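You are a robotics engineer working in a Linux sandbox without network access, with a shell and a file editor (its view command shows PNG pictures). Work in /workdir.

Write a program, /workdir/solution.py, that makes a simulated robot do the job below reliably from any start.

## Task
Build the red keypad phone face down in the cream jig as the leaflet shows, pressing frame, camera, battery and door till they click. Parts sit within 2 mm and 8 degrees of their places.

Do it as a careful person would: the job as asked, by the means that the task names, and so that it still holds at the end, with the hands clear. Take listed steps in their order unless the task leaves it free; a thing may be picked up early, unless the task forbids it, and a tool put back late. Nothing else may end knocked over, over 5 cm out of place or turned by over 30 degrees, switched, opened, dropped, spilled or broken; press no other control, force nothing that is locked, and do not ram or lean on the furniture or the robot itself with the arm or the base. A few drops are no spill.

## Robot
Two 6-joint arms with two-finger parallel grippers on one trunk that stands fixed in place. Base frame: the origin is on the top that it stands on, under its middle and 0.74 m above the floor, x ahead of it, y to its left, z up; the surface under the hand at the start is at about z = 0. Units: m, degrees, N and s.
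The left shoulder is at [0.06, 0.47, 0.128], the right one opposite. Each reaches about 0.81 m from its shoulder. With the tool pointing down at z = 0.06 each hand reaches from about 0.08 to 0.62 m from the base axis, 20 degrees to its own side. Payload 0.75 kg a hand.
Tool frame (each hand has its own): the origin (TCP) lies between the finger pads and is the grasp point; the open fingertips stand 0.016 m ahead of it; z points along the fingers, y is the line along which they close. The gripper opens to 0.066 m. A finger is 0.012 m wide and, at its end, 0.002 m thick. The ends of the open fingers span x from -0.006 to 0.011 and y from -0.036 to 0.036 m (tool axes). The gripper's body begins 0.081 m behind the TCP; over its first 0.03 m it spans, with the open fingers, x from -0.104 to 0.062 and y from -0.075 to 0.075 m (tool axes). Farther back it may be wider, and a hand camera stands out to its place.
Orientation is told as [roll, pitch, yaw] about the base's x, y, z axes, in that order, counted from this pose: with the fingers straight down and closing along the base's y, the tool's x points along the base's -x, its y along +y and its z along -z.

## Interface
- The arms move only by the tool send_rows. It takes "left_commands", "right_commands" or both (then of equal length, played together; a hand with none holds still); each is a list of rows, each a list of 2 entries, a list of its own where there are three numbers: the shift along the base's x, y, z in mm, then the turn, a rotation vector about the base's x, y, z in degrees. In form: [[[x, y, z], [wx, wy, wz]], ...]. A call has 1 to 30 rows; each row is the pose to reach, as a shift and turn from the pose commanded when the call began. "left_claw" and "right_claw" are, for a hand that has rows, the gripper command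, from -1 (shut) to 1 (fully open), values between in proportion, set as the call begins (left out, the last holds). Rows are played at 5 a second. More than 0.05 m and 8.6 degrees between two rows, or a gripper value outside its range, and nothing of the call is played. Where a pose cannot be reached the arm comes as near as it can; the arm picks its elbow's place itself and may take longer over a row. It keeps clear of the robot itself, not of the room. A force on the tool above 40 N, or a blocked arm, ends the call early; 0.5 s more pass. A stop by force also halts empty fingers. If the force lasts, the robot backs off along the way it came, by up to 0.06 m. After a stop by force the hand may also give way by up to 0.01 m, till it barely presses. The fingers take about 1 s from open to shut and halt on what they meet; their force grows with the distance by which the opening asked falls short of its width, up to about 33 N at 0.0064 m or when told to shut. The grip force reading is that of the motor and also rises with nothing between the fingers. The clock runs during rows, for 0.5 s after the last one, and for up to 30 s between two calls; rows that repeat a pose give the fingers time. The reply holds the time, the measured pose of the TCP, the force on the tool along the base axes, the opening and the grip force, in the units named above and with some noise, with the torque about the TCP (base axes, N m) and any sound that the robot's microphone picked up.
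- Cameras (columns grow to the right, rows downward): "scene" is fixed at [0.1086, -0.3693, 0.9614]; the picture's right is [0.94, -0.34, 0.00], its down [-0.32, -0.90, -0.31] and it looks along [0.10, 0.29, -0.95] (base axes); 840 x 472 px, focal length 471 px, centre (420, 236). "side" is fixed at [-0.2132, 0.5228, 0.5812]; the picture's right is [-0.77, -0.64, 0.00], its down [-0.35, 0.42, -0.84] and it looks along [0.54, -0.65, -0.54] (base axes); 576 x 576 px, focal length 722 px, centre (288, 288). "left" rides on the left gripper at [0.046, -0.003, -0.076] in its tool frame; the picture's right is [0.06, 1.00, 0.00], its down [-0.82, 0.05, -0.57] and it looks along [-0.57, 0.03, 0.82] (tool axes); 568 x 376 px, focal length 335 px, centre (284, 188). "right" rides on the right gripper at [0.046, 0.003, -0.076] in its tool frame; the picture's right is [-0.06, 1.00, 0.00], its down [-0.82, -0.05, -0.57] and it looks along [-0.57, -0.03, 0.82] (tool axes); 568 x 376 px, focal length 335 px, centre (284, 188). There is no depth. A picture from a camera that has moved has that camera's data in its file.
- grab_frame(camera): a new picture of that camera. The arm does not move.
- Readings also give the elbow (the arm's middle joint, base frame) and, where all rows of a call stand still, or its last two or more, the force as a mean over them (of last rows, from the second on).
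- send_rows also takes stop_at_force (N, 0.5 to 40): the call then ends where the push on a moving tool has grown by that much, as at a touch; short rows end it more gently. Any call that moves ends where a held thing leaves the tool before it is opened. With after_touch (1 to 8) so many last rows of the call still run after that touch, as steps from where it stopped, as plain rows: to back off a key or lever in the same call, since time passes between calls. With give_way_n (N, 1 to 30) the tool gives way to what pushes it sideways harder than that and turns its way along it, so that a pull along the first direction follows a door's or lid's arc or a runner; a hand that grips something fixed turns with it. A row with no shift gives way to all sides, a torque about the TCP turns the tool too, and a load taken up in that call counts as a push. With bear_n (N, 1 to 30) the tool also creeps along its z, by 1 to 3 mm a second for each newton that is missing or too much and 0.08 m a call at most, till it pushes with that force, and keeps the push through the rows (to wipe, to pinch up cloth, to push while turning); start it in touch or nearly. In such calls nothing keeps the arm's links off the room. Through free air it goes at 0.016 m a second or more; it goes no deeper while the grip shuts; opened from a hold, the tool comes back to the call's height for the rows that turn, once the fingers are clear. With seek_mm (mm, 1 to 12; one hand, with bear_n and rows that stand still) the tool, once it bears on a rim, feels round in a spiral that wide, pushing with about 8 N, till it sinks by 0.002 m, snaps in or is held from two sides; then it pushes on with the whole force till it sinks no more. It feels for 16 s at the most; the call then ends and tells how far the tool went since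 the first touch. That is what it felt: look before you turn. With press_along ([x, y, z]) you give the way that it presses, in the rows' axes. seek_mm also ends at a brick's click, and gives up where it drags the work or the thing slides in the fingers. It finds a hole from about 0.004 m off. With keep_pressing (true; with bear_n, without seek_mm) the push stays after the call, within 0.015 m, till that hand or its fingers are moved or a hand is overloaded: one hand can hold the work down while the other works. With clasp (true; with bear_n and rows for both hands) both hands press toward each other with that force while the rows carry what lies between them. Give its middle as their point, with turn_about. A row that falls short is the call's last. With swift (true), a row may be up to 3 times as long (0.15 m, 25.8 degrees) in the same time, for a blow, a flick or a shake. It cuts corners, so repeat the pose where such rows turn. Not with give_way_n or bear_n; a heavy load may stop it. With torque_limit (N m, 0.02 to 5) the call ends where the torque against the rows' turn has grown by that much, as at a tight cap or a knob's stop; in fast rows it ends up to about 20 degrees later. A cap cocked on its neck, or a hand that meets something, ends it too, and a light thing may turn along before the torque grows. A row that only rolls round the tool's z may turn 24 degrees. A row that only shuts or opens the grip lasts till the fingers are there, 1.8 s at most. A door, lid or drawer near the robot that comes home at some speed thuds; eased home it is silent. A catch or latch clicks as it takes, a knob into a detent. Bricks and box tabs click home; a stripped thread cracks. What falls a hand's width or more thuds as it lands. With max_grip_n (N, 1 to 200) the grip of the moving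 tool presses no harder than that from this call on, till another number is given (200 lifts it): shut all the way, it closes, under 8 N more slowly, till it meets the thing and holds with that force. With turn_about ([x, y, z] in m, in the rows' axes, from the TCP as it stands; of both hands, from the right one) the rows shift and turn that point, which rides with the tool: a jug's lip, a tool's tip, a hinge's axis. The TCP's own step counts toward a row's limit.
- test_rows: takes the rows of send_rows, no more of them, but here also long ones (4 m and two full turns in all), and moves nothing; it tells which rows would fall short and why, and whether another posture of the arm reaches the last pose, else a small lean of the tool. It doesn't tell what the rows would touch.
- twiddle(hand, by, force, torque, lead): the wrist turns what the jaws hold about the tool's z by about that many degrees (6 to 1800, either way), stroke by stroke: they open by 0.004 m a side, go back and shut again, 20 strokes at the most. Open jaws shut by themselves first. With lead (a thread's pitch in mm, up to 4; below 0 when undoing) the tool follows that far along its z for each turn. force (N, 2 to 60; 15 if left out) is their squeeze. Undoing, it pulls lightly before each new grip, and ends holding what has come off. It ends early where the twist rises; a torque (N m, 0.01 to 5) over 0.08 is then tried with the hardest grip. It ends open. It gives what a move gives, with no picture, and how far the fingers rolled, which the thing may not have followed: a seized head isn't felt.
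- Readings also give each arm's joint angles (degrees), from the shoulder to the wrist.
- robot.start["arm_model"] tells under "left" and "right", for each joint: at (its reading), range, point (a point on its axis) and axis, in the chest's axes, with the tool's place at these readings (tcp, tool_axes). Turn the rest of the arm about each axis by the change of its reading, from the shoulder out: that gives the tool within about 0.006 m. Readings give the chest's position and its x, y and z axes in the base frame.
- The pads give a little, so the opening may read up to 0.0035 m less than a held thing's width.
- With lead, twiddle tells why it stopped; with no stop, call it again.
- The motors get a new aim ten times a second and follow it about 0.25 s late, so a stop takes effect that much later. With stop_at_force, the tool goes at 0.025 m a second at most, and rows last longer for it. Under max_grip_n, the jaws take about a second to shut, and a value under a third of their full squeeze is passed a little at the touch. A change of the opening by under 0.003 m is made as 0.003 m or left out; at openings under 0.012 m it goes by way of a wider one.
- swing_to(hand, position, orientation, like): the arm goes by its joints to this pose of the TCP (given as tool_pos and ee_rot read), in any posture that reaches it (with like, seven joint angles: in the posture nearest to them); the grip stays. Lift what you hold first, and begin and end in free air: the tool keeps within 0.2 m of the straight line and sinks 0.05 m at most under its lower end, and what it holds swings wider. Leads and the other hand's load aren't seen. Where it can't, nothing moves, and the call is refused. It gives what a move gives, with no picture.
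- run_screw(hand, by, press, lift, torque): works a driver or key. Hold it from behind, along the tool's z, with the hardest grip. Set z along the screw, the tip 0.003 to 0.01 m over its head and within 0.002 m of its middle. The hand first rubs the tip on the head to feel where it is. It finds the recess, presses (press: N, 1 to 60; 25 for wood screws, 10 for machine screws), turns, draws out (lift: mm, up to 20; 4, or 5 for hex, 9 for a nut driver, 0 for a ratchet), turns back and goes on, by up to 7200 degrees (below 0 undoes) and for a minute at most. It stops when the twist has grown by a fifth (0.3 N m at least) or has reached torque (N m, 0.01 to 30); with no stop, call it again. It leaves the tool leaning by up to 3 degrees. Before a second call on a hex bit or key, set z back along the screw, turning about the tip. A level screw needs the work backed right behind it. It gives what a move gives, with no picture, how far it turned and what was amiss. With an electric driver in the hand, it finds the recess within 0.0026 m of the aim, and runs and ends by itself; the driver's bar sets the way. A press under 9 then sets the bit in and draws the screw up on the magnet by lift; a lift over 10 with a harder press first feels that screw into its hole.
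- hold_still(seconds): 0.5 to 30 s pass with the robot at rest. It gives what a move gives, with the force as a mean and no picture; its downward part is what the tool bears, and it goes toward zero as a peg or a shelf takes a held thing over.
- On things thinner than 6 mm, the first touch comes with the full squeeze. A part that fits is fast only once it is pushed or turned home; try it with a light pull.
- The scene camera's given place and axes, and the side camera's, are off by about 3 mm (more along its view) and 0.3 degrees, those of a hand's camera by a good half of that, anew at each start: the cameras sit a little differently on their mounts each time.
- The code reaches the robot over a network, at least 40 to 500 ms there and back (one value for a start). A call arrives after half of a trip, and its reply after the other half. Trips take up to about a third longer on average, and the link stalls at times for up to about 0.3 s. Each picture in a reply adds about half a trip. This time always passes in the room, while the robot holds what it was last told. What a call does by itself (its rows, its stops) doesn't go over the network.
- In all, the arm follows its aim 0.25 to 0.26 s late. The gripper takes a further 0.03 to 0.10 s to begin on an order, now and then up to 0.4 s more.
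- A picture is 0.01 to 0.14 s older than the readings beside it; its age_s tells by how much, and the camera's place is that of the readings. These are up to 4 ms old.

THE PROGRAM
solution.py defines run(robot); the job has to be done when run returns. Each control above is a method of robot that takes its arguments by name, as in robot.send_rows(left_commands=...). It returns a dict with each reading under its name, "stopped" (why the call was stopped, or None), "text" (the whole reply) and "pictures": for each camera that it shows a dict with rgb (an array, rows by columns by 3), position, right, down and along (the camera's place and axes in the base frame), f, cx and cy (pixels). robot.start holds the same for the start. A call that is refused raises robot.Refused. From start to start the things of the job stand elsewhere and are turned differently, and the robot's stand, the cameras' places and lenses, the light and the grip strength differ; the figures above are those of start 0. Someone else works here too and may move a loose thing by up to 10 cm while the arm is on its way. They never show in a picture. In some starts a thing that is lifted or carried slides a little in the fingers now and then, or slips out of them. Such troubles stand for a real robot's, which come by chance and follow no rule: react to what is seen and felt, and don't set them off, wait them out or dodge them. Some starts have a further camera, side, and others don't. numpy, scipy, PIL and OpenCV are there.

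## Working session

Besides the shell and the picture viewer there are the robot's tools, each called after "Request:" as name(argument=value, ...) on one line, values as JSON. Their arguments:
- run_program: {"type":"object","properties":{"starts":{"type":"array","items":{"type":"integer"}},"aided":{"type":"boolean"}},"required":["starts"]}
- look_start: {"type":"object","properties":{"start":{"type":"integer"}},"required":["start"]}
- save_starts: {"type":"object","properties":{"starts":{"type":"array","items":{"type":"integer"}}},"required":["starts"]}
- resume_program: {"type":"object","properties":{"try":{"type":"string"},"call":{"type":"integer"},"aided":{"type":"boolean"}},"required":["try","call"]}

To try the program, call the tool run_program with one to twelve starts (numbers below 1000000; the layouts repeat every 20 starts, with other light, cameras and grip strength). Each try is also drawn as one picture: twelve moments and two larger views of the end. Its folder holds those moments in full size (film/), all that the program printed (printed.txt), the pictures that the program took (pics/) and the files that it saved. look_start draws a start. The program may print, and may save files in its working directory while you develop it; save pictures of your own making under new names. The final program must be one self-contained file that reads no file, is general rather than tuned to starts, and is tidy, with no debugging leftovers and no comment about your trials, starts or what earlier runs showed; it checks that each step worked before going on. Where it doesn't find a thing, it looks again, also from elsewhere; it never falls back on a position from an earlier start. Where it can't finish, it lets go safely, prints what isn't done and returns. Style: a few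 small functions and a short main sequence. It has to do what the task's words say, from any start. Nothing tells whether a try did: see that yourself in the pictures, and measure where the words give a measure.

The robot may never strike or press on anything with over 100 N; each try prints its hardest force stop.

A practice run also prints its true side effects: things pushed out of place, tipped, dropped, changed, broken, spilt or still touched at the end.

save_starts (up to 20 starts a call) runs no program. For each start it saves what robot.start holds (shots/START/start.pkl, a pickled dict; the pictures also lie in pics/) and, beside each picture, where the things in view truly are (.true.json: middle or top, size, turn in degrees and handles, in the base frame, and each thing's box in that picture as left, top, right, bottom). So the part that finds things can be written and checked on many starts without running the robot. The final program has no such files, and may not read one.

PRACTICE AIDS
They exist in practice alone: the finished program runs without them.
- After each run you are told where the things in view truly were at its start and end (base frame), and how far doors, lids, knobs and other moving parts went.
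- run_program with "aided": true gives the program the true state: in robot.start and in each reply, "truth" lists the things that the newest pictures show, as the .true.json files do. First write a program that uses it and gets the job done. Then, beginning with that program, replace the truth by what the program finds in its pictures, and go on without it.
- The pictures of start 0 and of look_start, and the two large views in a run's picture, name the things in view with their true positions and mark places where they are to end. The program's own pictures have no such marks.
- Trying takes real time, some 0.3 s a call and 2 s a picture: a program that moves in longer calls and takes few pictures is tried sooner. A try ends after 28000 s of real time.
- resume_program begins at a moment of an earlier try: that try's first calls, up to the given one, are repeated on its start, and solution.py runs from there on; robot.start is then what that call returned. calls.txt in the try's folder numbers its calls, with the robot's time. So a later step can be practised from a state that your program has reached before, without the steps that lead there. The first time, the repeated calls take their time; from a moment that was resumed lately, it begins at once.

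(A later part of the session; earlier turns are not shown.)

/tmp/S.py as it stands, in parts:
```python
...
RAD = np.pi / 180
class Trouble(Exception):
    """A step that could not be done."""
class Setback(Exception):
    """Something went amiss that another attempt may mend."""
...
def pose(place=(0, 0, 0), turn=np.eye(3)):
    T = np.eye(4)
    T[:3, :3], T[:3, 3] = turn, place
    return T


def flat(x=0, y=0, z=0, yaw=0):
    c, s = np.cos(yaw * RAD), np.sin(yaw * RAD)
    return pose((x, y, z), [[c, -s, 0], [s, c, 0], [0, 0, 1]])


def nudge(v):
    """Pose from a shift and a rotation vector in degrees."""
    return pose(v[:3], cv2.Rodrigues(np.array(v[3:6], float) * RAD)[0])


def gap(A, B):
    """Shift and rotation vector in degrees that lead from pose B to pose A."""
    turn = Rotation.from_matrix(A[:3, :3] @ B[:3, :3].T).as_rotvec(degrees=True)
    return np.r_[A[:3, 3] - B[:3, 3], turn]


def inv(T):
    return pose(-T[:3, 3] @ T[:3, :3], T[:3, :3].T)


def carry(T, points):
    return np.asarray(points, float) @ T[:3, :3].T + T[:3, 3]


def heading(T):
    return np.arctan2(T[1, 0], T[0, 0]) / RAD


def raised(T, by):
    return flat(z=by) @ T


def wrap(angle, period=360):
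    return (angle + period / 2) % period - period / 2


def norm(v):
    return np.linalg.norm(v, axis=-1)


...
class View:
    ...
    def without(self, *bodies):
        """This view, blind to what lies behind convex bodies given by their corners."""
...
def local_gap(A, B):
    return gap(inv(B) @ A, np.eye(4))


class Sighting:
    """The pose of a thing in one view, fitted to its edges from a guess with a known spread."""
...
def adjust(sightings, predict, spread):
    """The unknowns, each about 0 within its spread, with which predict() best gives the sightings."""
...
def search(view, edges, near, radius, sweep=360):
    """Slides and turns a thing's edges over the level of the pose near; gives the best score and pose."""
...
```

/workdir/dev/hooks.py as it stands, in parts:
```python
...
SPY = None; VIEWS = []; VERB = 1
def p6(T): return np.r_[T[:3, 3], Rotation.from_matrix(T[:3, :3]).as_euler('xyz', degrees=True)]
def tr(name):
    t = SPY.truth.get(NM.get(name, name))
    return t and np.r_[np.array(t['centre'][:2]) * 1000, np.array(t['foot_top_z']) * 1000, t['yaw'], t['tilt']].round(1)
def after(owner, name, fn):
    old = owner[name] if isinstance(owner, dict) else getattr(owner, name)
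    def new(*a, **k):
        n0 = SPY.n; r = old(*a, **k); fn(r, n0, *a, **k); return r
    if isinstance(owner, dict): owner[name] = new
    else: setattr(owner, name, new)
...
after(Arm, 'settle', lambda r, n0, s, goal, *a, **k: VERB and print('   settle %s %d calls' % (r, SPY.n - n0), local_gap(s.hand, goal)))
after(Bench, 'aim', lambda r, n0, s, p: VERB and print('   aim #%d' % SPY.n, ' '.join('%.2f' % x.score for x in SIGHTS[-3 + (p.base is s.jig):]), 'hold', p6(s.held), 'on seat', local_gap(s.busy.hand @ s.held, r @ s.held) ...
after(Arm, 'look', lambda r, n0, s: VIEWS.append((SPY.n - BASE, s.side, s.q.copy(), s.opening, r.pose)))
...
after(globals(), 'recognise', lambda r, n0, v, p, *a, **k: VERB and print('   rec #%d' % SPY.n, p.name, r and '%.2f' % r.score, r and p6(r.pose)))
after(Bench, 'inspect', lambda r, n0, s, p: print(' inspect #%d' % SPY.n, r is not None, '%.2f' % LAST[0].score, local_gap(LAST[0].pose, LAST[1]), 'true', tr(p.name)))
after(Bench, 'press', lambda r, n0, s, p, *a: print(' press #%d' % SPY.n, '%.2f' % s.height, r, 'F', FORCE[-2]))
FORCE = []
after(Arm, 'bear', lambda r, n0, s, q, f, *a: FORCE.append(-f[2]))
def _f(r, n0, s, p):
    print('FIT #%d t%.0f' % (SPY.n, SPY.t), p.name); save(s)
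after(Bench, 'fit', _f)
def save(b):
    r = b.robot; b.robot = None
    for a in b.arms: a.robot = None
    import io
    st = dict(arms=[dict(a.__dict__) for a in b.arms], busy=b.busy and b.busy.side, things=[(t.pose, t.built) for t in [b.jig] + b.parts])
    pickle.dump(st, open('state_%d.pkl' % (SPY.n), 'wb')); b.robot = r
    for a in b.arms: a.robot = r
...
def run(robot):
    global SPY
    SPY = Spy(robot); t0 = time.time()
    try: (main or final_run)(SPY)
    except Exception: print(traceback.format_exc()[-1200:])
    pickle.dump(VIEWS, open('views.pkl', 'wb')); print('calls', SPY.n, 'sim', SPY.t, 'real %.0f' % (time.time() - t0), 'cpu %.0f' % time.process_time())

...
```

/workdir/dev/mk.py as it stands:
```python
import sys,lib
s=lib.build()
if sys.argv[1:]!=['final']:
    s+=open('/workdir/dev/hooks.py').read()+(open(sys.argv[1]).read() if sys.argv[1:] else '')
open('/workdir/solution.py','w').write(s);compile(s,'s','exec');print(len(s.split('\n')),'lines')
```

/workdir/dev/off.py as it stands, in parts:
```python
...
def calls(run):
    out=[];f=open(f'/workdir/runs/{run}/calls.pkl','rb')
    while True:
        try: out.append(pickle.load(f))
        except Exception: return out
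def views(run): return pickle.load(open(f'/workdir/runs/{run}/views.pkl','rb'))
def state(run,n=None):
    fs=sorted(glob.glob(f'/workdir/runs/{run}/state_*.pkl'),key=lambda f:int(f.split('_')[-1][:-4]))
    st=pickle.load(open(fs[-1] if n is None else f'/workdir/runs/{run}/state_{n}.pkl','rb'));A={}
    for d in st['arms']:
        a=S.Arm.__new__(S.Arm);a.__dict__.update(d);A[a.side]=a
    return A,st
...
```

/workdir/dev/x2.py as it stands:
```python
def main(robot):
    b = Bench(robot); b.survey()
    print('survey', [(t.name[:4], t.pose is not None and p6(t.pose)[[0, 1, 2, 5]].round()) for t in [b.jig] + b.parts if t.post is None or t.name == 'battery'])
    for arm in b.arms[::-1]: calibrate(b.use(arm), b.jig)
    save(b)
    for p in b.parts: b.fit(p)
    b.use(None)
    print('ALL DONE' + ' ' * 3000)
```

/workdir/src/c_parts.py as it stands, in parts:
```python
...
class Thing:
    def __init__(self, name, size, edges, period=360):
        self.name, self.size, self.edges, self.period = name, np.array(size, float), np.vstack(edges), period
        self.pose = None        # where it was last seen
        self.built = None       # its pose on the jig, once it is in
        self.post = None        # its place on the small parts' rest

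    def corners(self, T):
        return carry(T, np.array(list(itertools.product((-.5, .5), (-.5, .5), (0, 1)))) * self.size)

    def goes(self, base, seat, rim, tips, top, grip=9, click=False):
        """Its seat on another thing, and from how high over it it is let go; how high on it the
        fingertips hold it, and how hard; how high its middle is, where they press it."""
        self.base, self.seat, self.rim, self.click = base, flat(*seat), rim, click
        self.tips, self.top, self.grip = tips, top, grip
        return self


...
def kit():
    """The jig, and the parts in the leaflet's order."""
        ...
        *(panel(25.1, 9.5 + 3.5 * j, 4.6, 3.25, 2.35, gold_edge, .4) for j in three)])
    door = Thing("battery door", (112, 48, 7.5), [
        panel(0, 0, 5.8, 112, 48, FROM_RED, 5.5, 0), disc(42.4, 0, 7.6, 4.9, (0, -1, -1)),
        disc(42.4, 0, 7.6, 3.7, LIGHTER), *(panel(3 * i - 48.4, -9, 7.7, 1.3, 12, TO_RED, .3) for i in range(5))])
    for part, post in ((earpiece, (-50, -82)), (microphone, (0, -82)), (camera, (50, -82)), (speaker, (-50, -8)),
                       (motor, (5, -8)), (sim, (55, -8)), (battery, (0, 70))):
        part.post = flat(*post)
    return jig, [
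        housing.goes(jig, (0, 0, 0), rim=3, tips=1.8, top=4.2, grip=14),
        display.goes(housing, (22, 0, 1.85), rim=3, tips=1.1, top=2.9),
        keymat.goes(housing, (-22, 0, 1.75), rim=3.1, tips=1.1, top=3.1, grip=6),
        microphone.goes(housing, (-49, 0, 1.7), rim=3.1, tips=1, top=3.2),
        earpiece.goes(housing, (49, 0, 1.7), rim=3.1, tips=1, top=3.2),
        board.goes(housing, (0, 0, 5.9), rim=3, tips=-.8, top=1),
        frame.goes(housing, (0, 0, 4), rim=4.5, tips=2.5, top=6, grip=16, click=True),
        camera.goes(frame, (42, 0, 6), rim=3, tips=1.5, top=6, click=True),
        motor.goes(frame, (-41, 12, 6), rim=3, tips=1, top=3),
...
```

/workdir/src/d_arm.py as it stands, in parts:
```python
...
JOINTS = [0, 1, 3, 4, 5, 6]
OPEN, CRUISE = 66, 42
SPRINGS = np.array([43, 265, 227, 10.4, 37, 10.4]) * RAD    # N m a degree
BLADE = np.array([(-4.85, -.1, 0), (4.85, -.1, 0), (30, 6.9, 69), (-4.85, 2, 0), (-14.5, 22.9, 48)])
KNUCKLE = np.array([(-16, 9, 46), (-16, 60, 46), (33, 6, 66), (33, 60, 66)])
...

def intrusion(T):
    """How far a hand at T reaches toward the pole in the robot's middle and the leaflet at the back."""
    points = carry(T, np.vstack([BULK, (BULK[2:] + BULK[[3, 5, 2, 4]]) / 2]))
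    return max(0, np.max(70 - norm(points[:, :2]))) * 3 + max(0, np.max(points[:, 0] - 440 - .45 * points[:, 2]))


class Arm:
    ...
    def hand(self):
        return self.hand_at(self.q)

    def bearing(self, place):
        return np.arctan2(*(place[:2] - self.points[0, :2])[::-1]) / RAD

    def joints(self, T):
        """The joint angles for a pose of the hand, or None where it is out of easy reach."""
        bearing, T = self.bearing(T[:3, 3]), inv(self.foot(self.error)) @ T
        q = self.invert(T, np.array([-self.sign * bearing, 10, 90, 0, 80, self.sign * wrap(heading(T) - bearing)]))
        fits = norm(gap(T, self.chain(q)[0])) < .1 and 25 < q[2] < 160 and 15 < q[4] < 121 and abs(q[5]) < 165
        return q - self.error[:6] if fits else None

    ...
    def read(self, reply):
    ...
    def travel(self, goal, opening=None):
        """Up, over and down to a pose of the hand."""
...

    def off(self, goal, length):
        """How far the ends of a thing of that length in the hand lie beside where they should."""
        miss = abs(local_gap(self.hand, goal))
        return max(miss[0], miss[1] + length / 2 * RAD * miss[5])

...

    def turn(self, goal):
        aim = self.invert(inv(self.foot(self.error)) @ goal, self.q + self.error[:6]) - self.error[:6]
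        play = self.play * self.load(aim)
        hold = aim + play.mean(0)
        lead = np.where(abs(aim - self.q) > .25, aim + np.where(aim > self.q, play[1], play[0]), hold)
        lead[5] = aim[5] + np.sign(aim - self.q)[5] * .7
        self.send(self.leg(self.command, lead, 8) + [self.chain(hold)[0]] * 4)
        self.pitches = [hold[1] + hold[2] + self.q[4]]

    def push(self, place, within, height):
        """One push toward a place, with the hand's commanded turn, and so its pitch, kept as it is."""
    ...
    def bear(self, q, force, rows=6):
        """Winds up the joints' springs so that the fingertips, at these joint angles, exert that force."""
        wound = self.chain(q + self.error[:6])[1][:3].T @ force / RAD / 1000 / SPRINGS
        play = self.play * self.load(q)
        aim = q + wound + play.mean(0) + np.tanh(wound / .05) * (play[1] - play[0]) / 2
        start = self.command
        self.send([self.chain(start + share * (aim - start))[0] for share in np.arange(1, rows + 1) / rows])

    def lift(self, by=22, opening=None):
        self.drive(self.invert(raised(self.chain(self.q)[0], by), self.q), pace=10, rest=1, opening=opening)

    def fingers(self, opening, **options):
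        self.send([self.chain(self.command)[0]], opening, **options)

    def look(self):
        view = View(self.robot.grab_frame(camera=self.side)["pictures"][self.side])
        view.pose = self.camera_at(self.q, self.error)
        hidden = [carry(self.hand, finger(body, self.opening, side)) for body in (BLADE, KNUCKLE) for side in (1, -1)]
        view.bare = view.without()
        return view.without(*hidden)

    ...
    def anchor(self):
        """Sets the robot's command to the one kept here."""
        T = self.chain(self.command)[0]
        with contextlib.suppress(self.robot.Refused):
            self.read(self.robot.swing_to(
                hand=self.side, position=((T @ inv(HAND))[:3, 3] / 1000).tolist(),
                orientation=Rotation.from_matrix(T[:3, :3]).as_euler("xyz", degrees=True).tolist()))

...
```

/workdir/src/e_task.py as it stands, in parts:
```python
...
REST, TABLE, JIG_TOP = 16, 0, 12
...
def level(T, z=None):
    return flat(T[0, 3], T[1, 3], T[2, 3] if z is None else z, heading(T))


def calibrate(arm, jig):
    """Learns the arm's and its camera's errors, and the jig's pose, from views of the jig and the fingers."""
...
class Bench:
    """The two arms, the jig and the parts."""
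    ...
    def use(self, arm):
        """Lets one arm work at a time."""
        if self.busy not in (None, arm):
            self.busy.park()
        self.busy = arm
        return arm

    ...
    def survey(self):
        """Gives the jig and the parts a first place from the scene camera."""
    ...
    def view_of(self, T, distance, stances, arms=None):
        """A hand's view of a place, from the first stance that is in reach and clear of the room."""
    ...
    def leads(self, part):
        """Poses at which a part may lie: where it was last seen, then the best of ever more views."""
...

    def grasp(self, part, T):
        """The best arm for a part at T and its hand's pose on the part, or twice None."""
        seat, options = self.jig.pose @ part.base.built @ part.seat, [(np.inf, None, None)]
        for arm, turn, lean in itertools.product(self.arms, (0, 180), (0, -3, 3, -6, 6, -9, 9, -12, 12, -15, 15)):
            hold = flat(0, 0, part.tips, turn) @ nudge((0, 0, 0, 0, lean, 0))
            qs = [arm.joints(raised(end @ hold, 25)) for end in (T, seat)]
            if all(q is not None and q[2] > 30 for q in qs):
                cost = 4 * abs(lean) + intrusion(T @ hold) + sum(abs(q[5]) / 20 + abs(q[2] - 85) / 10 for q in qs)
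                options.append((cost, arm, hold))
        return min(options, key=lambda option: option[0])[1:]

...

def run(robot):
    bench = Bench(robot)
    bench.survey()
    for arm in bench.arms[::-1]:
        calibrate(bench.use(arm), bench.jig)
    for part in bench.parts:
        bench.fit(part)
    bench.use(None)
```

View /workdir/dev/a.png

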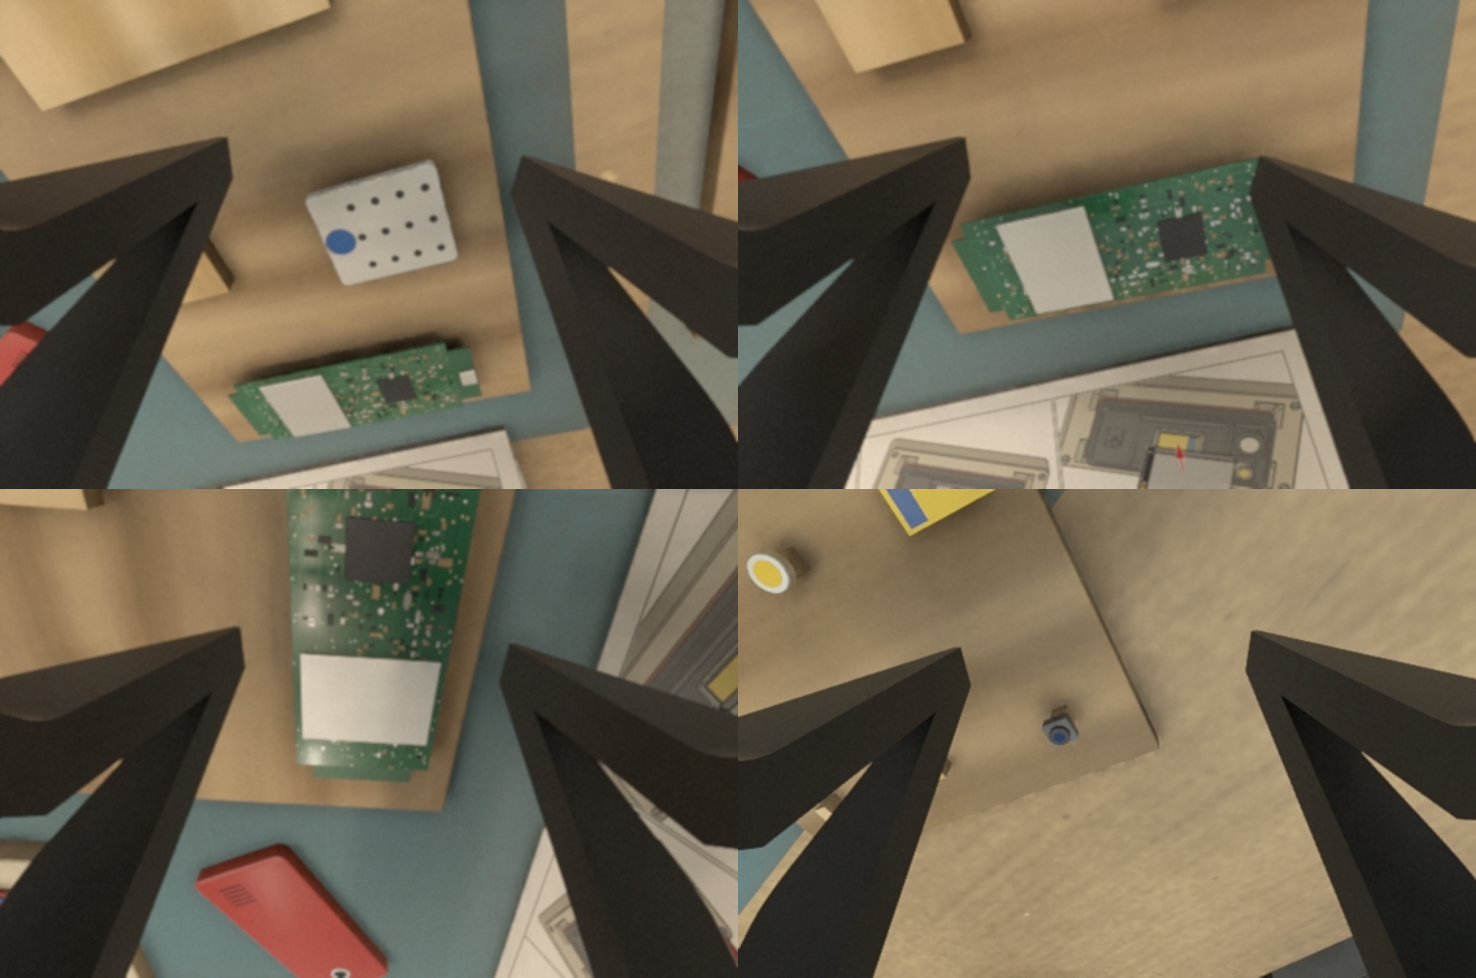

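```bash
cd /workdir; cp -r src src_old1; python - <<'E'
import re
def sub(f,a,b):
    s=open(f).read();assert s.count(a)==1,(f,a,s.count(a));open(f,'w').write(s.replace(a,b))
f='src/c_parts.py'
s=open(f).read();i=s.index('        housing.goes(jig')
s=s[:i]+'''        housing.goes(jig, (0, 0, 0), rim=3.5, tips=.3, top=4.2, grip=14),
        display.goes(housing, (22, 0, 1.85), rim=2.9, tips=-.3, top=3.3),
        keymat.goes(housing, (-22, 0, 1.75), rim=3, tips=-.3, top=3.5, grip=6),
        microphone.goes(housing, (-49, 0, 1.7), rim=3, tips=-.3, top=3.5),
        earpiece.goes(housing, (49, 0, 1.7), rim=3, tips=-.3, top=3.5),
        board.goes(housing, (0, 0, 5.9), rim=2.2, tips=-.9, top=1),
        frame.goes(housing, (0, 0, 4), rim=4.5, tips=1.8, top=6, grip=16, click=True),
        camera.goes(frame, (42, 0, 6), rim=2.9, tips=-.3, top=6, click=True),
        motor.goes(frame, (-41, 12, 6), rim=2.9, tips=-.3, top=3),
        speaker.goes(frame, (-41, -9, 6), rim=2.9, tips=-.3, top=4.6),
        sim.goes(frame, (0, 0, 5.9), rim=2.2, tips=-.8, top=.8, grip=5),
        battery.goes(frame, (0, 0, 7.4), rim=2.9, tips=0, top=4.6, grip=14, click=True),
        door.goes(frame, (0, 0, 6), rim=4, tips=1.8, top=7.5, grip=14, click=True)]
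'''
open(f,'w').write(s)
sub(f,'''        """Its seat on another thing, and from how high over it it is let go; how high on it the
        fingertips hold it, and how hard; how high its middle is, where they press it."""''',
'''        """Its seat on another thing, and the height over it at which all is clear of the seat's rim; how
        high on it the fingertips hold it, and how hard; how high its middle is, where they press it."""''')
f='src/d_arm.py'
s=open(f).read();i=s.index('    def off(self');j=s.index('    def turn(self')
s=s[:i]+'''    def near(self, goal, length, within, height, sag=0):
        """Whether the ends of a thing of that length in the hand are so near to where they should be."""
        x, y, z, *turn = gap(self.hand, goal)
        x, y = abs(carry(flat(yaw=-heading(goal)), (x, y, 0))[:2])
        beside = max(x, y + length / 2 * RAD * abs(turn[2]))
        return beside < within and -height - sag < z < height and np.abs(turn).max() < 1.2

    def settle(self, goal, length, within, height, sag=0, tries=24):
        """Works the hand near to a pose.

        The motors' aim scatters whenever it changes, most when the hand is told to turn.  So the hand is
        turned first, and then shifted by short pushes, between which friction holds the joints."""
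        for _ in range(tries):
            if self.near(goal, length, within, height, sag):
                return True
            miss = abs(gap(self.hand, goal))
            skew = length / 2 * RAD * miss[5]
            if not self.pitches or skew > .8 * within or miss[3:].max() > 1 or miss[:3].max() > 5:
                self.turn(goal)
            else:
                self.push(goal[:3, 3], within - skew, height)
        return False

'''+s[j:]
open(f,'w').write(s)
sub(f,'OPEN, CRUISE = 66, 42','OPEN, CRUISE, TOE = 66, 42, 4.85')
sub(f,'(-4.85, -.1, 0), (4.85, -.1, 0), (30, 6.9, 69), (-4.85, 2, 0)','(-TOE, -.1, 0), (TOE, -.1, 0), (30, 6.9, 69), (-TOE, 2, 0)')
sub(f,'''def intrusion(T):''','''def lowest(T):
    """The height of the fingertips' lower corner, for a hand at T."""
    return T[2, 3] - TOE * abs(T[2, 0])


def intrusion(T):''')

f='src/e_task.py'
s=open(f).read();i=s.index('    def grasp(self');j=s.index('def run(robot)')
s=s[:i]+'''    def on_phone(self, T):
        return np.all(abs((inv(self.jig.pose) @ T)[:2, 3]) < (66, 32))

    def grasp(self, part, T):
        """The best arm for a part at T and its hand's pose on the part, or twice None.

        A hand that leans outward keeps the elbow bent, where the arm is steadier."""
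        seat, options = self.jig.pose @ part.base.built @ part.seat, [(np.inf, None, None)]
        tips = part.tips
        if self.on_phone(T):
            tips = max(tips, min(seat[2, 3] + part.rim - T[2, 3], part.size[2] - 1.8))
        for arm, turn, lean in itertools.product(self.arms, (0, 180), range(-15, 16, 3)):
            hold = flat(0, 0, tips + TOE * abs(lean) * RAD, turn) @ nudge((0, 0, 0, 0, lean, 0))
            qs = [arm.joints(raised(end @ hold, 25)) for end in (T, seat)]
            if all(q is not None and q[2] > 30 for q in qs):
                strain = 200 / qs[0][2] + 500 / qs[1][2] + sum(abs(q[5]) / 40 + max(0, q[2] - 130) / 10 for q in qs)
                options.append((strain + .25 * abs(lean) + intrusion(T @ hold), arm, hold))
        return min(options, key=lambda option: option[0])[1:]

    def examine(self, part, lead):
        """Looks at a lead from the side and from above.  Tells whether the two views agree on the part."""
        arm, hold = self.grasp(part, lead)
        if not arm:
            return False
        least = .5 if self.on_phone(lead) else .65
        yaw = wrap(heading(lead @ hold) - arm.bearing(lead[:3, 3]))
        first = self.view_of(lead, 135, [(yaw + k * np.sign(yaw), 0) for k in (-70, 70, -45, 45)] + [(0, -15)], [arm])
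        one = first and recognise(first, part, lead, least)
        if not one:
            return False
        part.pose = level(one.pose)
        other, hold = self.grasp(part, part.pose)
        if other is not arm:
            return False
        above = raised(part.pose @ hold, max(18, CRUISE - 4 - part.pose[2, 3] - hold[2, 3]))
        arm.travel(above, min(OPEN, part.size[1] + (7 if self.on_phone(lead) else 16)))
        second = arm.look()
        two = recognise(second, part, one.pose, least)
        if not two:
            return False
        T, score = triangulate(part, [first, second], [one, two])
        askew = norm(T[2, :2]) > 4 * RAD and norm(T[2, :2] * part.size[:2]) > 1.2
        part.pose = level(two.pose) if score < least else T if askew else level(T)
        return score >= least

    def locate(self, part):
        """Finds a part, and ends with the open hand over it."""
        for lead in self.leads(part):
            for _ in range(3):
                part.pose = lead
                if self.examine(part, lead):
                    return
                if part.pose is lead:
                    break
                lead = part.pose
        raise Trouble("the %s is not to be found" % part.name)

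    def pick(self, part):
        """Grips a part and lifts it.  Beside one that lies low, the fingertips first feel for the ground."""
        self.locate(part)
        arm, hold = self.grasp(part, part.pose)
        if arm is not self.busy:
            raise Setback("it lies out of this hand's reach")
        goal = part.pose @ hold
        if part.tips < 0 and part.pose[2, 3] < REST - 2.5 and not self.on_phone(part.pose):
            arm.settle(raised(goal, 2.5), part.size[0], .8, 1)
            arm.bear(arm.joints(raised(goal, -part.tips)), (0, 0, -2))
        else:
            arm.settle(goal, part.size[0], .8, .45)
        arm.fingers(0, max_grip_n=part.grip)
        self.held = inv(arm.hand) @ part.pose
        if self.holds(part):
            arm.lift(12)
        if not self.holds(part):
            raise Setback("the fingers missed it")
        self.held = pose(self.held[:3, 3] * (1, 0, 1), squared(self.held))

    def holds(self, part):
        return self.held is not None and -3 < self.busy.opening - part.size[1] < .5

    def seat(self, view, part):
        """A part's seat, from what a view shows of the jig and of the part that it goes on."""
        arm, base = self.busy, part.base
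        built = [p for p in self.parts if p.built is not None]
        jig = Sighting(view.without(*(p.corners(arm.jig @ p.built) for p in built)), self.jig.edges, arm.jig,
                       (.7, .7, .4, .2, .2, .25), (6, 4, 3, 2, 1.5, 1.5)).pose
        if base is not self.jig:
            seen = Sighting(view.without(*(p.corners(jig @ p.built) for p in built if p.base is base)), base.edges,
                            jig @ base.built, (.3, .3, .15, .02, .02, .3))
            if seen.shown > .1:
                base.built = level(inv(jig) @ seen.pose, base.built[2, 3])
        return jig @ base.built @ part.seat

    def over(self, part, seat):
        """The hand's pose that holds a part, as level as the arm can, just clear of its seat's rim."""
        for tilt in sorted(range(-20, 21), key=abs):
            T = seat @ nudge((0, 0, 0, 0, tilt, 0)) @ inv(self.held)
            T = raised(T, part.rim + max(part.size[0] / 2 * abs(tilt) * RAD, seat[2, 3] - lowest(T)))
            q = self.busy.joints(raised(T, 10))
            if q is not None and q[2] > 30:
                return T
        raise Trouble("the %s cannot be held over its seat" % part.name)

    def aim(self, part):
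        """From one picture: the hand's pose for letting go of a part, as that now sits in the fingers."""
        arm = self.busy
        view = arm.look()
        seen = in_hand(view, part, arm.hand @ self.held)
        self.held = inv(arm.hand) @ seen.pose
        return self.over(part, self.seat(view.without(part.corners(seen.pose)), part))

    def place(self, part):
        """Brings a part over its seat, by as many looks as it takes, and lets it in."""
        arm, length = self.busy, part.size[0] * bool(part.period)
        arm.travel(raised(self.over(part, arm.jig @ part.base.built @ part.seat), 10))
        goal = self.aim(part)
        arm.settle(raised(goal, 3), length, 1, 1.5)
        for _ in range(8):
            arm.settle(goal, length, .3, 1, sag=4, tries=12)
            goal = self.aim(part)
            if arm.clicks or arm.near(goal, length, .4, 1.3, sag=4):
                part.pose, self.held = level(arm.hand @ self.held), None
                arm.fingers(part.size[1] + 5)
                return arm.lift()
        raise Setback("the hand does not come to rest over the seat")

    def inspect(self, part):
        """Looks at a part's seat with the hand upright.  Gives the seat, and how far the part lies off it."""
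        arm = self.busy
        seat = arm.jig @ part.base.built @ part.seat
        stances = [flat(*carry(seat, (0, 0, 27)), heading(arm.hand)) @ nudge((0, 0, 0, 0, lean, 0))
                   for lean in sorted(range(-15, 16, 3), key=abs)]
        goal = next((T for T in stances if (q := arm.joints(T)) is not None and q[2] > 35), arm.hand)
        if norm(gap(goal, arm.hand)[:3]) > 8 or norm(gap(goal, arm.hand)[3:]) > 2:
            arm.travel(goal)
        arm.fingers(OPEN)
        view = arm.look()
        seat = self.seat(view.without(part.corners(seat)), part)
        guesses = seat, search(view, part.edges, seat, 8, min(16, part.period))[1]
        seen = max((Sighting(view, part.edges, T, (2, 2, .5, 1.5, 1.5, 4), (6, 4, 3, 2, 1.5)) for T in guesses),
                   key=lambda sighting: sighting.score)
        if seen.score < .4:
            return seat, np.inf
        miss = abs(local_gap(seen.pose, seat))
        part.pose, part.offset = level(seen.pose), level(inv(seat) @ seen.pose, 0)
        return seat, max(miss[0], miss[1] + part.size[0] / 2 * RAD * miss[5] * bool(part.period), miss[2] - 1.2)

    def press(self, part, seat):
        """Presses on a part with the shut fingertips, till it clicks if it should.  Tells how high it stands."""
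        arm, clicks = self.busy, self.busy.clicks
        arm.fingers(0)
        goal = pose(carry(seat, (0, 0, part.top)), arm.hand[:3, :3])
        goal = raised(goal, min(TOE, part.size[0] / 4) * abs(goal[2, 0]))
        arm.travel(raised(goal, 9))
        arm.settle(raised(goal, 3.5), 0, .8, 1.2)
        q = arm.joints(goal)
        for force in range(4, 32, 4) if part.click else [3]:
            arm.bear(q, (0, 0, -force))
            if arm.clicks > clicks:
                break
        height = gap(arm.hand, goal)[2]
        arm.bear(q, (0, 0, 0))
        arm.lift()
        return height

    def home(self, part):
        """Presses a part that lies in its seat's lead-in.  Tells whether it clicked, or else is right in."""
        seat, miss = self.inspect(part)
        if miss > 1.3 and not self.busy.clicks:
            return False
        height = self.press(part, seat)
        miss = self.inspect(part)[1]
        return self.busy.clicks > 0 if part.click else miss < 1.3 and height < (1.4 if miss < .7 else .8)

    def recover(self, part):
        """Gets the hand clear after a setback, and notes where a part that left it should be."""
        arm = self.busy
        if self.held is not None and not self.holds(part):
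            part.pose, self.held = level(arm.hand @ self.held, min(REST, arm.hand[2, 3])), None
            arm.fingers(min(OPEN, max(arm.opening, part.size[1]) + 6))
        arm.lift(max(3, CRUISE + 10 - arm.hand[2, 3]))
        arm.anchor()

    def fit(self, part):
        """Picks a part, places it, presses it home and checks it; after a setback, goes on from how things stand."""
        placed = False
        for arm in self.arms:
            arm.clicks = 0
        for _ in range(8):
            try:
                if not placed:
                    if not self.holds(part):
                        self.pick(part)
                    self.place(part)
                    placed = True
                if self.home(part):
                    part.built = part.base.built @ part.seat @ part.offset
                    return
                placed = False
            except Setback as setback:
                print("Setback with the %s: %s" % (part.name, setback))
                self.recover(part)
        raise Trouble("the %s does not go in" % part.name)


def squared(held):
    """The turn of a thing in the hand once the flat fingers have set its sides true."""
    side = np.array([0, np.sign(held[1, 1]), 0])
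    along = held[:3, 0] * (1, 0, 1) / norm(held[::2, 0][:2])
    return np.c_[along, side, np.cross(along, side)]


def spot(view, thing, near, radius):
    """The best match of a thing in a wide view, on a rest or on the table."""
    return max((search(view, thing.edges, level(near, z), radius, thing.period) for z in (REST, TABLE)),
               key=lambda match: match[0])


def recognise(view, part, near, least):
    """The best sighting of a part close to a pose, level or leaning, or None."""
    def attempt(T, reach, turn, tilt):
        guess = search(view, part.edges, T, reach, min(turn, part.period))[1]
        seen = Sighting(view, part.edges, guess, (3, 3, 2, tilt, tilt, 4), (6, 4, 3, 2, 1.5, 1.5))
        return seen.score * (seen.shown > .3), seen

    def better(*attempts):
        return max(attempts, key=lambda pair: pair[0])

    best = attempt(near, 15, 30, 1)
    for z in (near[2, 3], REST, TABLE, 8, 24):
        if best[0] < .85:
            score, seen = attempt(level(near, z), 45, 360, 1)
            best = better(best, (score - .05, seen))
    if best[0] < .8:
        for tilt in itertools.product((-9, 0, 9), repeat=2):
            score, seen = attempt(level(best[1].pose) @ nudge((0, 0, 0, *tilt, 0)), 8, 16, 5)
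            best = better(best, (score - .05, seen))
    return best[1] if best[1].score >= least and best[1].shown > .3 else None


def triangulate(part, views, sightings):
    """A part's pose from its sightings in several views, and the worst view's score for it."""
    T = sightings[-1].pose
    for _ in range(2):
        T = T @ nudge(adjust(sightings, lambda x: [inv(view.pose) @ T @ nudge(x) for view in views],
                             (20, 20, 20, 5, 5, 10)))
        sightings = [Sighting(view, part.edges, T, (.5, .5, .5, 1, 1, 1)) for view in views]
    return T, min(seen.score * (norm(local_gap(seen.pose, T)[:3]) < 1.2) for seen in sightings)


def in_hand(view, part, guess):
    """A part's sighting between the fingers, where it may have slid along them or swung."""
    swing = min(1.5, part.size[0] / 25)
    seen = Sighting(view, part.edges, guess, (1.5, .15, .3, .4, swing, .4), (6, 4, 3, 2, 1.5, 1.5))
    if seen.score < .8:
        slid = max((Sighting(view, part.edges, guess @ nudge((x, 0, 0, 0, tilt, 0)), (2, .2, 1.2, .5, 3, .6))
                    for x in range(-8, 9, 2) for tilt in range(-12, 13, 4)), key=lambda sighting: sighting.score)
        if slid.score > seen.score + .15:
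            return slid
    return seen


'''+s[j:]
open(f,'w').write(s)
sub('src/c_parts.py','''        self.post = None ''','''        self.offset = np.eye(4)  # its pose on its seat
        self.post = None ''')

f='dev/hooks.py'
s=open(f).read()
L=s.split('\n');out=[]
for l in L:
    if l.startswith("after(Bench, 'aim'"): l='''INH = [None]
after(globals(), 'in_hand', lambda r, n0, *a: INH.__setitem__(0, r))
SEAT = [None]
after(Bench, 'seat', lambda r, n0, *a: SEAT.__setitem__(0, r))
after(Bench, 'aim', lambda r, n0, s, p: VERB and print('   aim #%d' % SPY.n, '%.2f' % INH[0].score, 'hold', p6(s.held), 'on seat', local_gap(s.busy.hand @ s.held, SEAT[0]), 'base', p6(p.base.built)[[0, 1, 5]], 'true', tr(p.name)))'''
    if l.startswith("after(Bench, 'inspect'"): l='''after(Bench, 'inspect', lambda r, n0, s, p: print(' inspect #%d' % SPY.n, 'miss %.2f' % r[1], ' '.join('%.2f' % x.score for x in SIGHTS[-2:]), p6(p.offset)[[0, 1, 5]], 'true', tr(p.name)))'''
    if l.startswith("after(Bench, 'press'"): l='''after(Bench, 'press', lambda r, n0, s, p, *a: print(' press #%d' % SPY.n, 'height %.2f' % r, 'F', FORCE[-2]))
after(globals(), 'triangulate', lambda r, n0, *a: VERB and print('   tri %.2f' % r[1], p6(r[0])))'''
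    out.append(l)
open(f,'w').write('\n'.join(out))
open('dev/x2.py','w').write('''def main(robot):
    b = Bench(robot); b.survey()
    for arm in b.arms[::-1]: calibrate(b.use(arm), b.jig)
    save(b)
    for p in b.parts: b.fit(p)
    b.use(None)
    print('ALL DONE')
''')
s=open(f).read()
s=s.replace("'cpu %.0f' % time.process_time())","'cpu %.0f' % time.process_time(), 'fitted', len(FITS), ' ' * 3000)").replace("    print('FIT #%d t%.0f'","    FITS.append(p); print('FIT #%d t%.0f'").replace("FORCE = []","FORCE = []; FITS = []")
open(f,'w').write(s)
E
cd dev; python mk.py x2.py; cat > q10.py <<'E'
from off import *
import time
# offline: recognise/triangulate on the failed cases and on normal ones
def case(run,name,n1,n2,lead=None):
    C=calls(run);V={r[0]:r for r in views(run)};A,st=state(run);jig,parts=S.kit();p=[x for x in parts if x.name==name][0]
    vs=[view(C,V[n],A[V[n][1]]) for n in(n1,n2)];t=[t for t in C[n1][2]['truth'] if name[:5] in t['name']][0]
    lead=S.flat(*(np.array(t['centre'][:2])*1000),t['foot_top_z'][0]*1000+1,t['yaw']);t0=time.time()
    one=S.recognise(vs[0],p,lead,.4);two=one and S.recognise(vs[1],p,one.pose,.4)
    print(run,name,[(round(s.score,2),p6(s.pose)) for s in(one,two) if s])
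    if two: T,sc=S.triangulate(p,vs,[one,two]);print('    ->','%.2f'%sc,p6(T),'true',t['centre'],t['foot_top_z'],t['yaw'],t['tilt'],'%.1fs'%(time.time()-t0))
case('028_start1','loudspeaker',472,461)
case('028_start2','microphone',194,196)
for name,a,b in(('front housing',51,53),('display',91,93),('keymat',124,126),('microphone',156,158),('earpiece',201,203),('circuit board',242,244),('middle frame',316,318),('camera',363,365),('vibration motor',395,397),('loudspeaker',433,435)): case('028_start1',name,a,b)
E
python q10.py
```

```text
1088 lines
028_start1 loudspeaker [(np.float64(0.63), array([244.57,  46.31,  24.8 ,   0.56,  -3.76, -87.66])), (np.float64(0.56), array([249.02,  51.96,  22.48,   0.61,  -4.39, -87.67]))]
    -> 0.27 [246.37  47.88  25.23   0.25  -7.55 -92.28] true [0.251, 0.048, 0.025] [0.021, 0.029] -89.0 9 0.7s
028_start2 microphone [(np.float64(0.92), array([261.73,  60.53,  13.83,   6.2 ,   8.51, -90.88])), (np.float64(0.88), array([259.23,  59.27,  13.42,   0.  ,  -0.09, -91.44]))]
    -> 0.67 [259.16  61.15  17.64  -0.7    2.07 -91.86] true [0.261, 0.066, 0.018] [0.016, 0.021] -91.0 8 0.5s
028_start1 front housing [(np.float64(0.99), array([249.21, 193.12,  15.35,  -0.25,   0.18, -92.32])), (np.float64(0.99), array([248.96, 192.99,  15.61,   0.01,   0.17, -92.38]))]
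    -> 0.99 [249.03 193.06  15.56  -0.2    0.17 -92.35] true [0.251, 0.195, 0.02] [0.016, 0.023] -91.0 0 0.1s
028_start1 display [(np.float64(0.94), array([326.72, 151.29,  15.66,  -2.72,  -0.88, -92.79])), (np.float64(0.94), array([325.76, 150.66,  16.27,  -0.64,  -0.49, -92.41]))]
    -> 0.92 [325.78 151.27  17.07  -2.63  -0.37 -92.56] true [0.328, 0.155, 0.018] [0.016, 0.019] -91.0 0 0.1s
028_start1 keymat [(np.float64(0.94), array([328.49, 227.11,  16.58,  -0.43,   0.2 , -92.37])), (np.float64(0.95), array([328.51, 226.95,  16.57,  -0.99,  -0.04, -92.52]))]
    -> 0.93 [328.5  227.05  16.62  -0.59   0.01 -92.46] true [0.329, 0.231, 0.018] [0.016, 0.019] -91.0 0 0.1s
028_start1 microphone [(np.float64(1.0), array([ 172.55, -154.16,   15.44,    0.04,   -0.07, -110.46])), (np.float64(1.0), array([ 173.27, -154.38,   15.13,    0.05,   -0.01, -111.55]))]
    -> 1.00 [ 173.03 -154.85   16.6     0.62    0.26 -111.96] true [0.172, -0.159, 0.018] [0.016, 0.019] -113.0 0 0.0s
028_start1 earpiece [(np.float64(1.0), array([ 191.27, -107.68,   15.32,    0.02,    0.2 , -111.58])), (np.float64(1.0), array([ 192.18, -108.4 ,   15.72,    0.04,    0.41, -112.63]))]
    -> 0.93 [ 191.96 -108.63   17.04   -0.55    3.4  -111.81] true [0.192, -0.112, 0.018] [0.016, 0.019] -113.0 0 0.1s
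028_start1 circuit board [(np.float64(0.78), array([407.47, 187.22,  16.11,  -0.57,   0.18, -92.4 ])), (np.float64(0.92), array([407.11, 186.99,  16.42,  -0.19,   0.26, -92.26]))]
    -> 0.80 [407.2  187.13  16.42  -0.53   0.26 -92.3 ] true [0.409, 0.193, 0.017] [0.016, 0.019] -91.0 0 1.2s
028_start1 middle frame [(np.float64(0.94), array([104.82,  87.55,   0.27,   0.23,   0.04, 158.58])), (np.float64(0.98), array([105.08,  87.4 ,   0.66,   0.13,   0.39, 158.57]))]
    -> 0.93 [104.94  87.51   0.44   0.18   0.22 158.59] true [0.109, 0.086, 0.005] [0.0, 0.009] 160.0 0 0.1s
028_start1 camera [(np.float64(1.0), array([ 153.32, -199.8 ,   14.52,    0.41,    0.09, -112.4 ])), (np.float64(1.0), array([ 154.62, -200.57,   14.67,    0.04,   -0.15, -112.7 ]))]
    -> 1.00 [ 154.18 -201.25   16.92    0.06   -0.14 -112.13] true [0.153, -0.205, 0.019] [0.016, 0.022] -113.0 0 0.1s
028_start1 vibration motor [(np.float64(1.0), array([ 240.09, -187.31,   15.96,    0.05,    0.22, -113.  ])), (np.float64(1.0), array([ 240.06, -187.17,   15.65,    0.14,    0.22, -113.  ]))]
    -> 0.97 [ 240.09 -187.27   16.04    1.42    1.42 -112.99] true [0.239, -0.192, 0.018] [0.016, 0.019] -113.0 0 0.0s
028_start1 loudspeaker [(np.float64(0.92), array([ 261.62, -136.51,   14.53,    0.13,    0.12, -113.  ])), (np.float64(1.0), array([ 260.71, -136.18,   14.91,    0.15,   -0.13, -113.  ]))]
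    -> 0.85 [ 260.59 -136.59   15.92    0.76   -0.39 -113.04] true [0.26, -0.141, 0.018] [0.016, 0.021] -113.0 0 0.1s
```

```bash
cd /workdir; cat > dev/stats.py <<'E'
import sys,re,glob,collections,numpy as np
Z=collections.defaultdict(list);H=collections.defaultdict(list);N=collections.defaultdict(list)
for pat in sys.argv[1:]:
  for f in sorted(glob.glob('/workdir/runs/%s*/printed.txt'%pat)):
    name=None
    for l in open(f):
        m=re.match(r' located #(\d+) (.*) (left|right) \[(.*?)\] true \[(.*?)\]',l)
        if m: name=m[2];n0=int(m[1]);Z[name].append(float(m[4].split()[2])-round(float(m[5].split()[2])))
        m=re.match(r' press #\d+ (?:height )?(\S+)',l)
        if m and name: H[name].append(float(m[1]))
        m=re.match(r'FIT #(\d+)',l)
        if m and name: N[name].append(int(m[1])-n0)
np.set_printoptions(precision=1,suppress=True,linewidth=200)
for k in Z: print('%-16s z %5.2f sd %.2f  press %5.2f sd %.2f calls'%(k,np.median(Z[k]),np.std(Z[k]),np.median(H[k] or [9]),np.std(H[k] or [0])),np.array(N[k]))
E
python dev/stats.py 02
```

```text
front housing    z -0.15 sd 1.53  press  0.19 sd 0.21 calls [19 20 33 36 37]
display          z  0.73 sd 0.30  press  0.56 sd 0.17 calls [21 28 41 29 24]
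keymat           z  0.23 sd 0.27  press  0.54 sd 0.07 calls [17 20 29 26 27]
microphone       z  0.67 sd 0.41  press  0.37 sd 0.11 calls [21 36 35 41]
earpiece         z  0.74 sd 5.10  press  0.26 sd 0.03 calls [85 21 30 35]
circuit board    z  0.40 sd 0.01  press  0.25 sd 0.38 calls [24 23 37 70]
middle frame     z  0.69 sd 0.43  press -0.41 sd 0.17 calls [20 42 41]
camera           z  0.64 sd 0.26  press -0.34 sd 0.05 calls [42 28]
vibration motor  z  0.54 sd 0.46  press  0.09 sd 0.06 calls [28 34]
loudspeaker      z  0.10 sd 0.19  press  0.59 sd 0.71 calls [34]
SIM card         z  0.48 sd 0.00  press -0.51 sd 0.00 calls [40]
battery          z  0.89 sd 0.00  press  0.06 sd 0.00 calls [30]
battery door     z  1.24 sd 0.00  press  0.03 sd 0.00 calls [29]
```

```bash
cd /workdir; python - <<'E'
f='src/c_parts.py'
s=open(f).read();i=s.index('        housing.goes(jig')
s=s[:i]+'''        housing.goes(jig, (0, 0, 0), rim=4, tips=.3, top=4.2, grip=14),
        display.goes(housing, (22, 0, 1.85), rim=2.9, tips=-.9, top=3.3),
        keymat.goes(housing, (-22, 0, 1.75), rim=3, tips=-.6, top=3.5, grip=6),
        microphone.goes(housing, (-49, 0, 1.7), rim=3, tips=-.9, top=3.5),
        earpiece.goes(housing, (49, 0, 1.7), rim=3, tips=-.9, top=3.5),
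        board.goes(housing, (0, 0, 5.9), rim=2, tips=-1.1, top=1),
        frame.goes(housing, (0, 0, 4), rim=4.8, tips=1.8, top=6, grip=16, click=True),
        camera.goes(frame, (42, 0, 6), rim=3, tips=-.9, top=6, click=True),
        motor.goes(frame, (-41, 12, 6), rim=3, tips=-.7, top=3),
        speaker.goes(frame, (-41, -9, 6), rim=3, tips=-.5, top=4.6),
        sim.goes(frame, (0, 0, 5.9), rim=2.2, tips=-1.1, top=.6, grip=5),
        battery.goes(frame, (0, 0, 7.4), rim=2.6, tips=-.6, top=4.6, grip=14, click=True),
        door.goes(frame, (0, 0, 6), rim=4.3, tips=1.5, top=7.5, grip=14, click=True)]
'''
open(f,'w').write(s)
E
cd dev; python mk.py x2.py
```

```text
1088 lines
```

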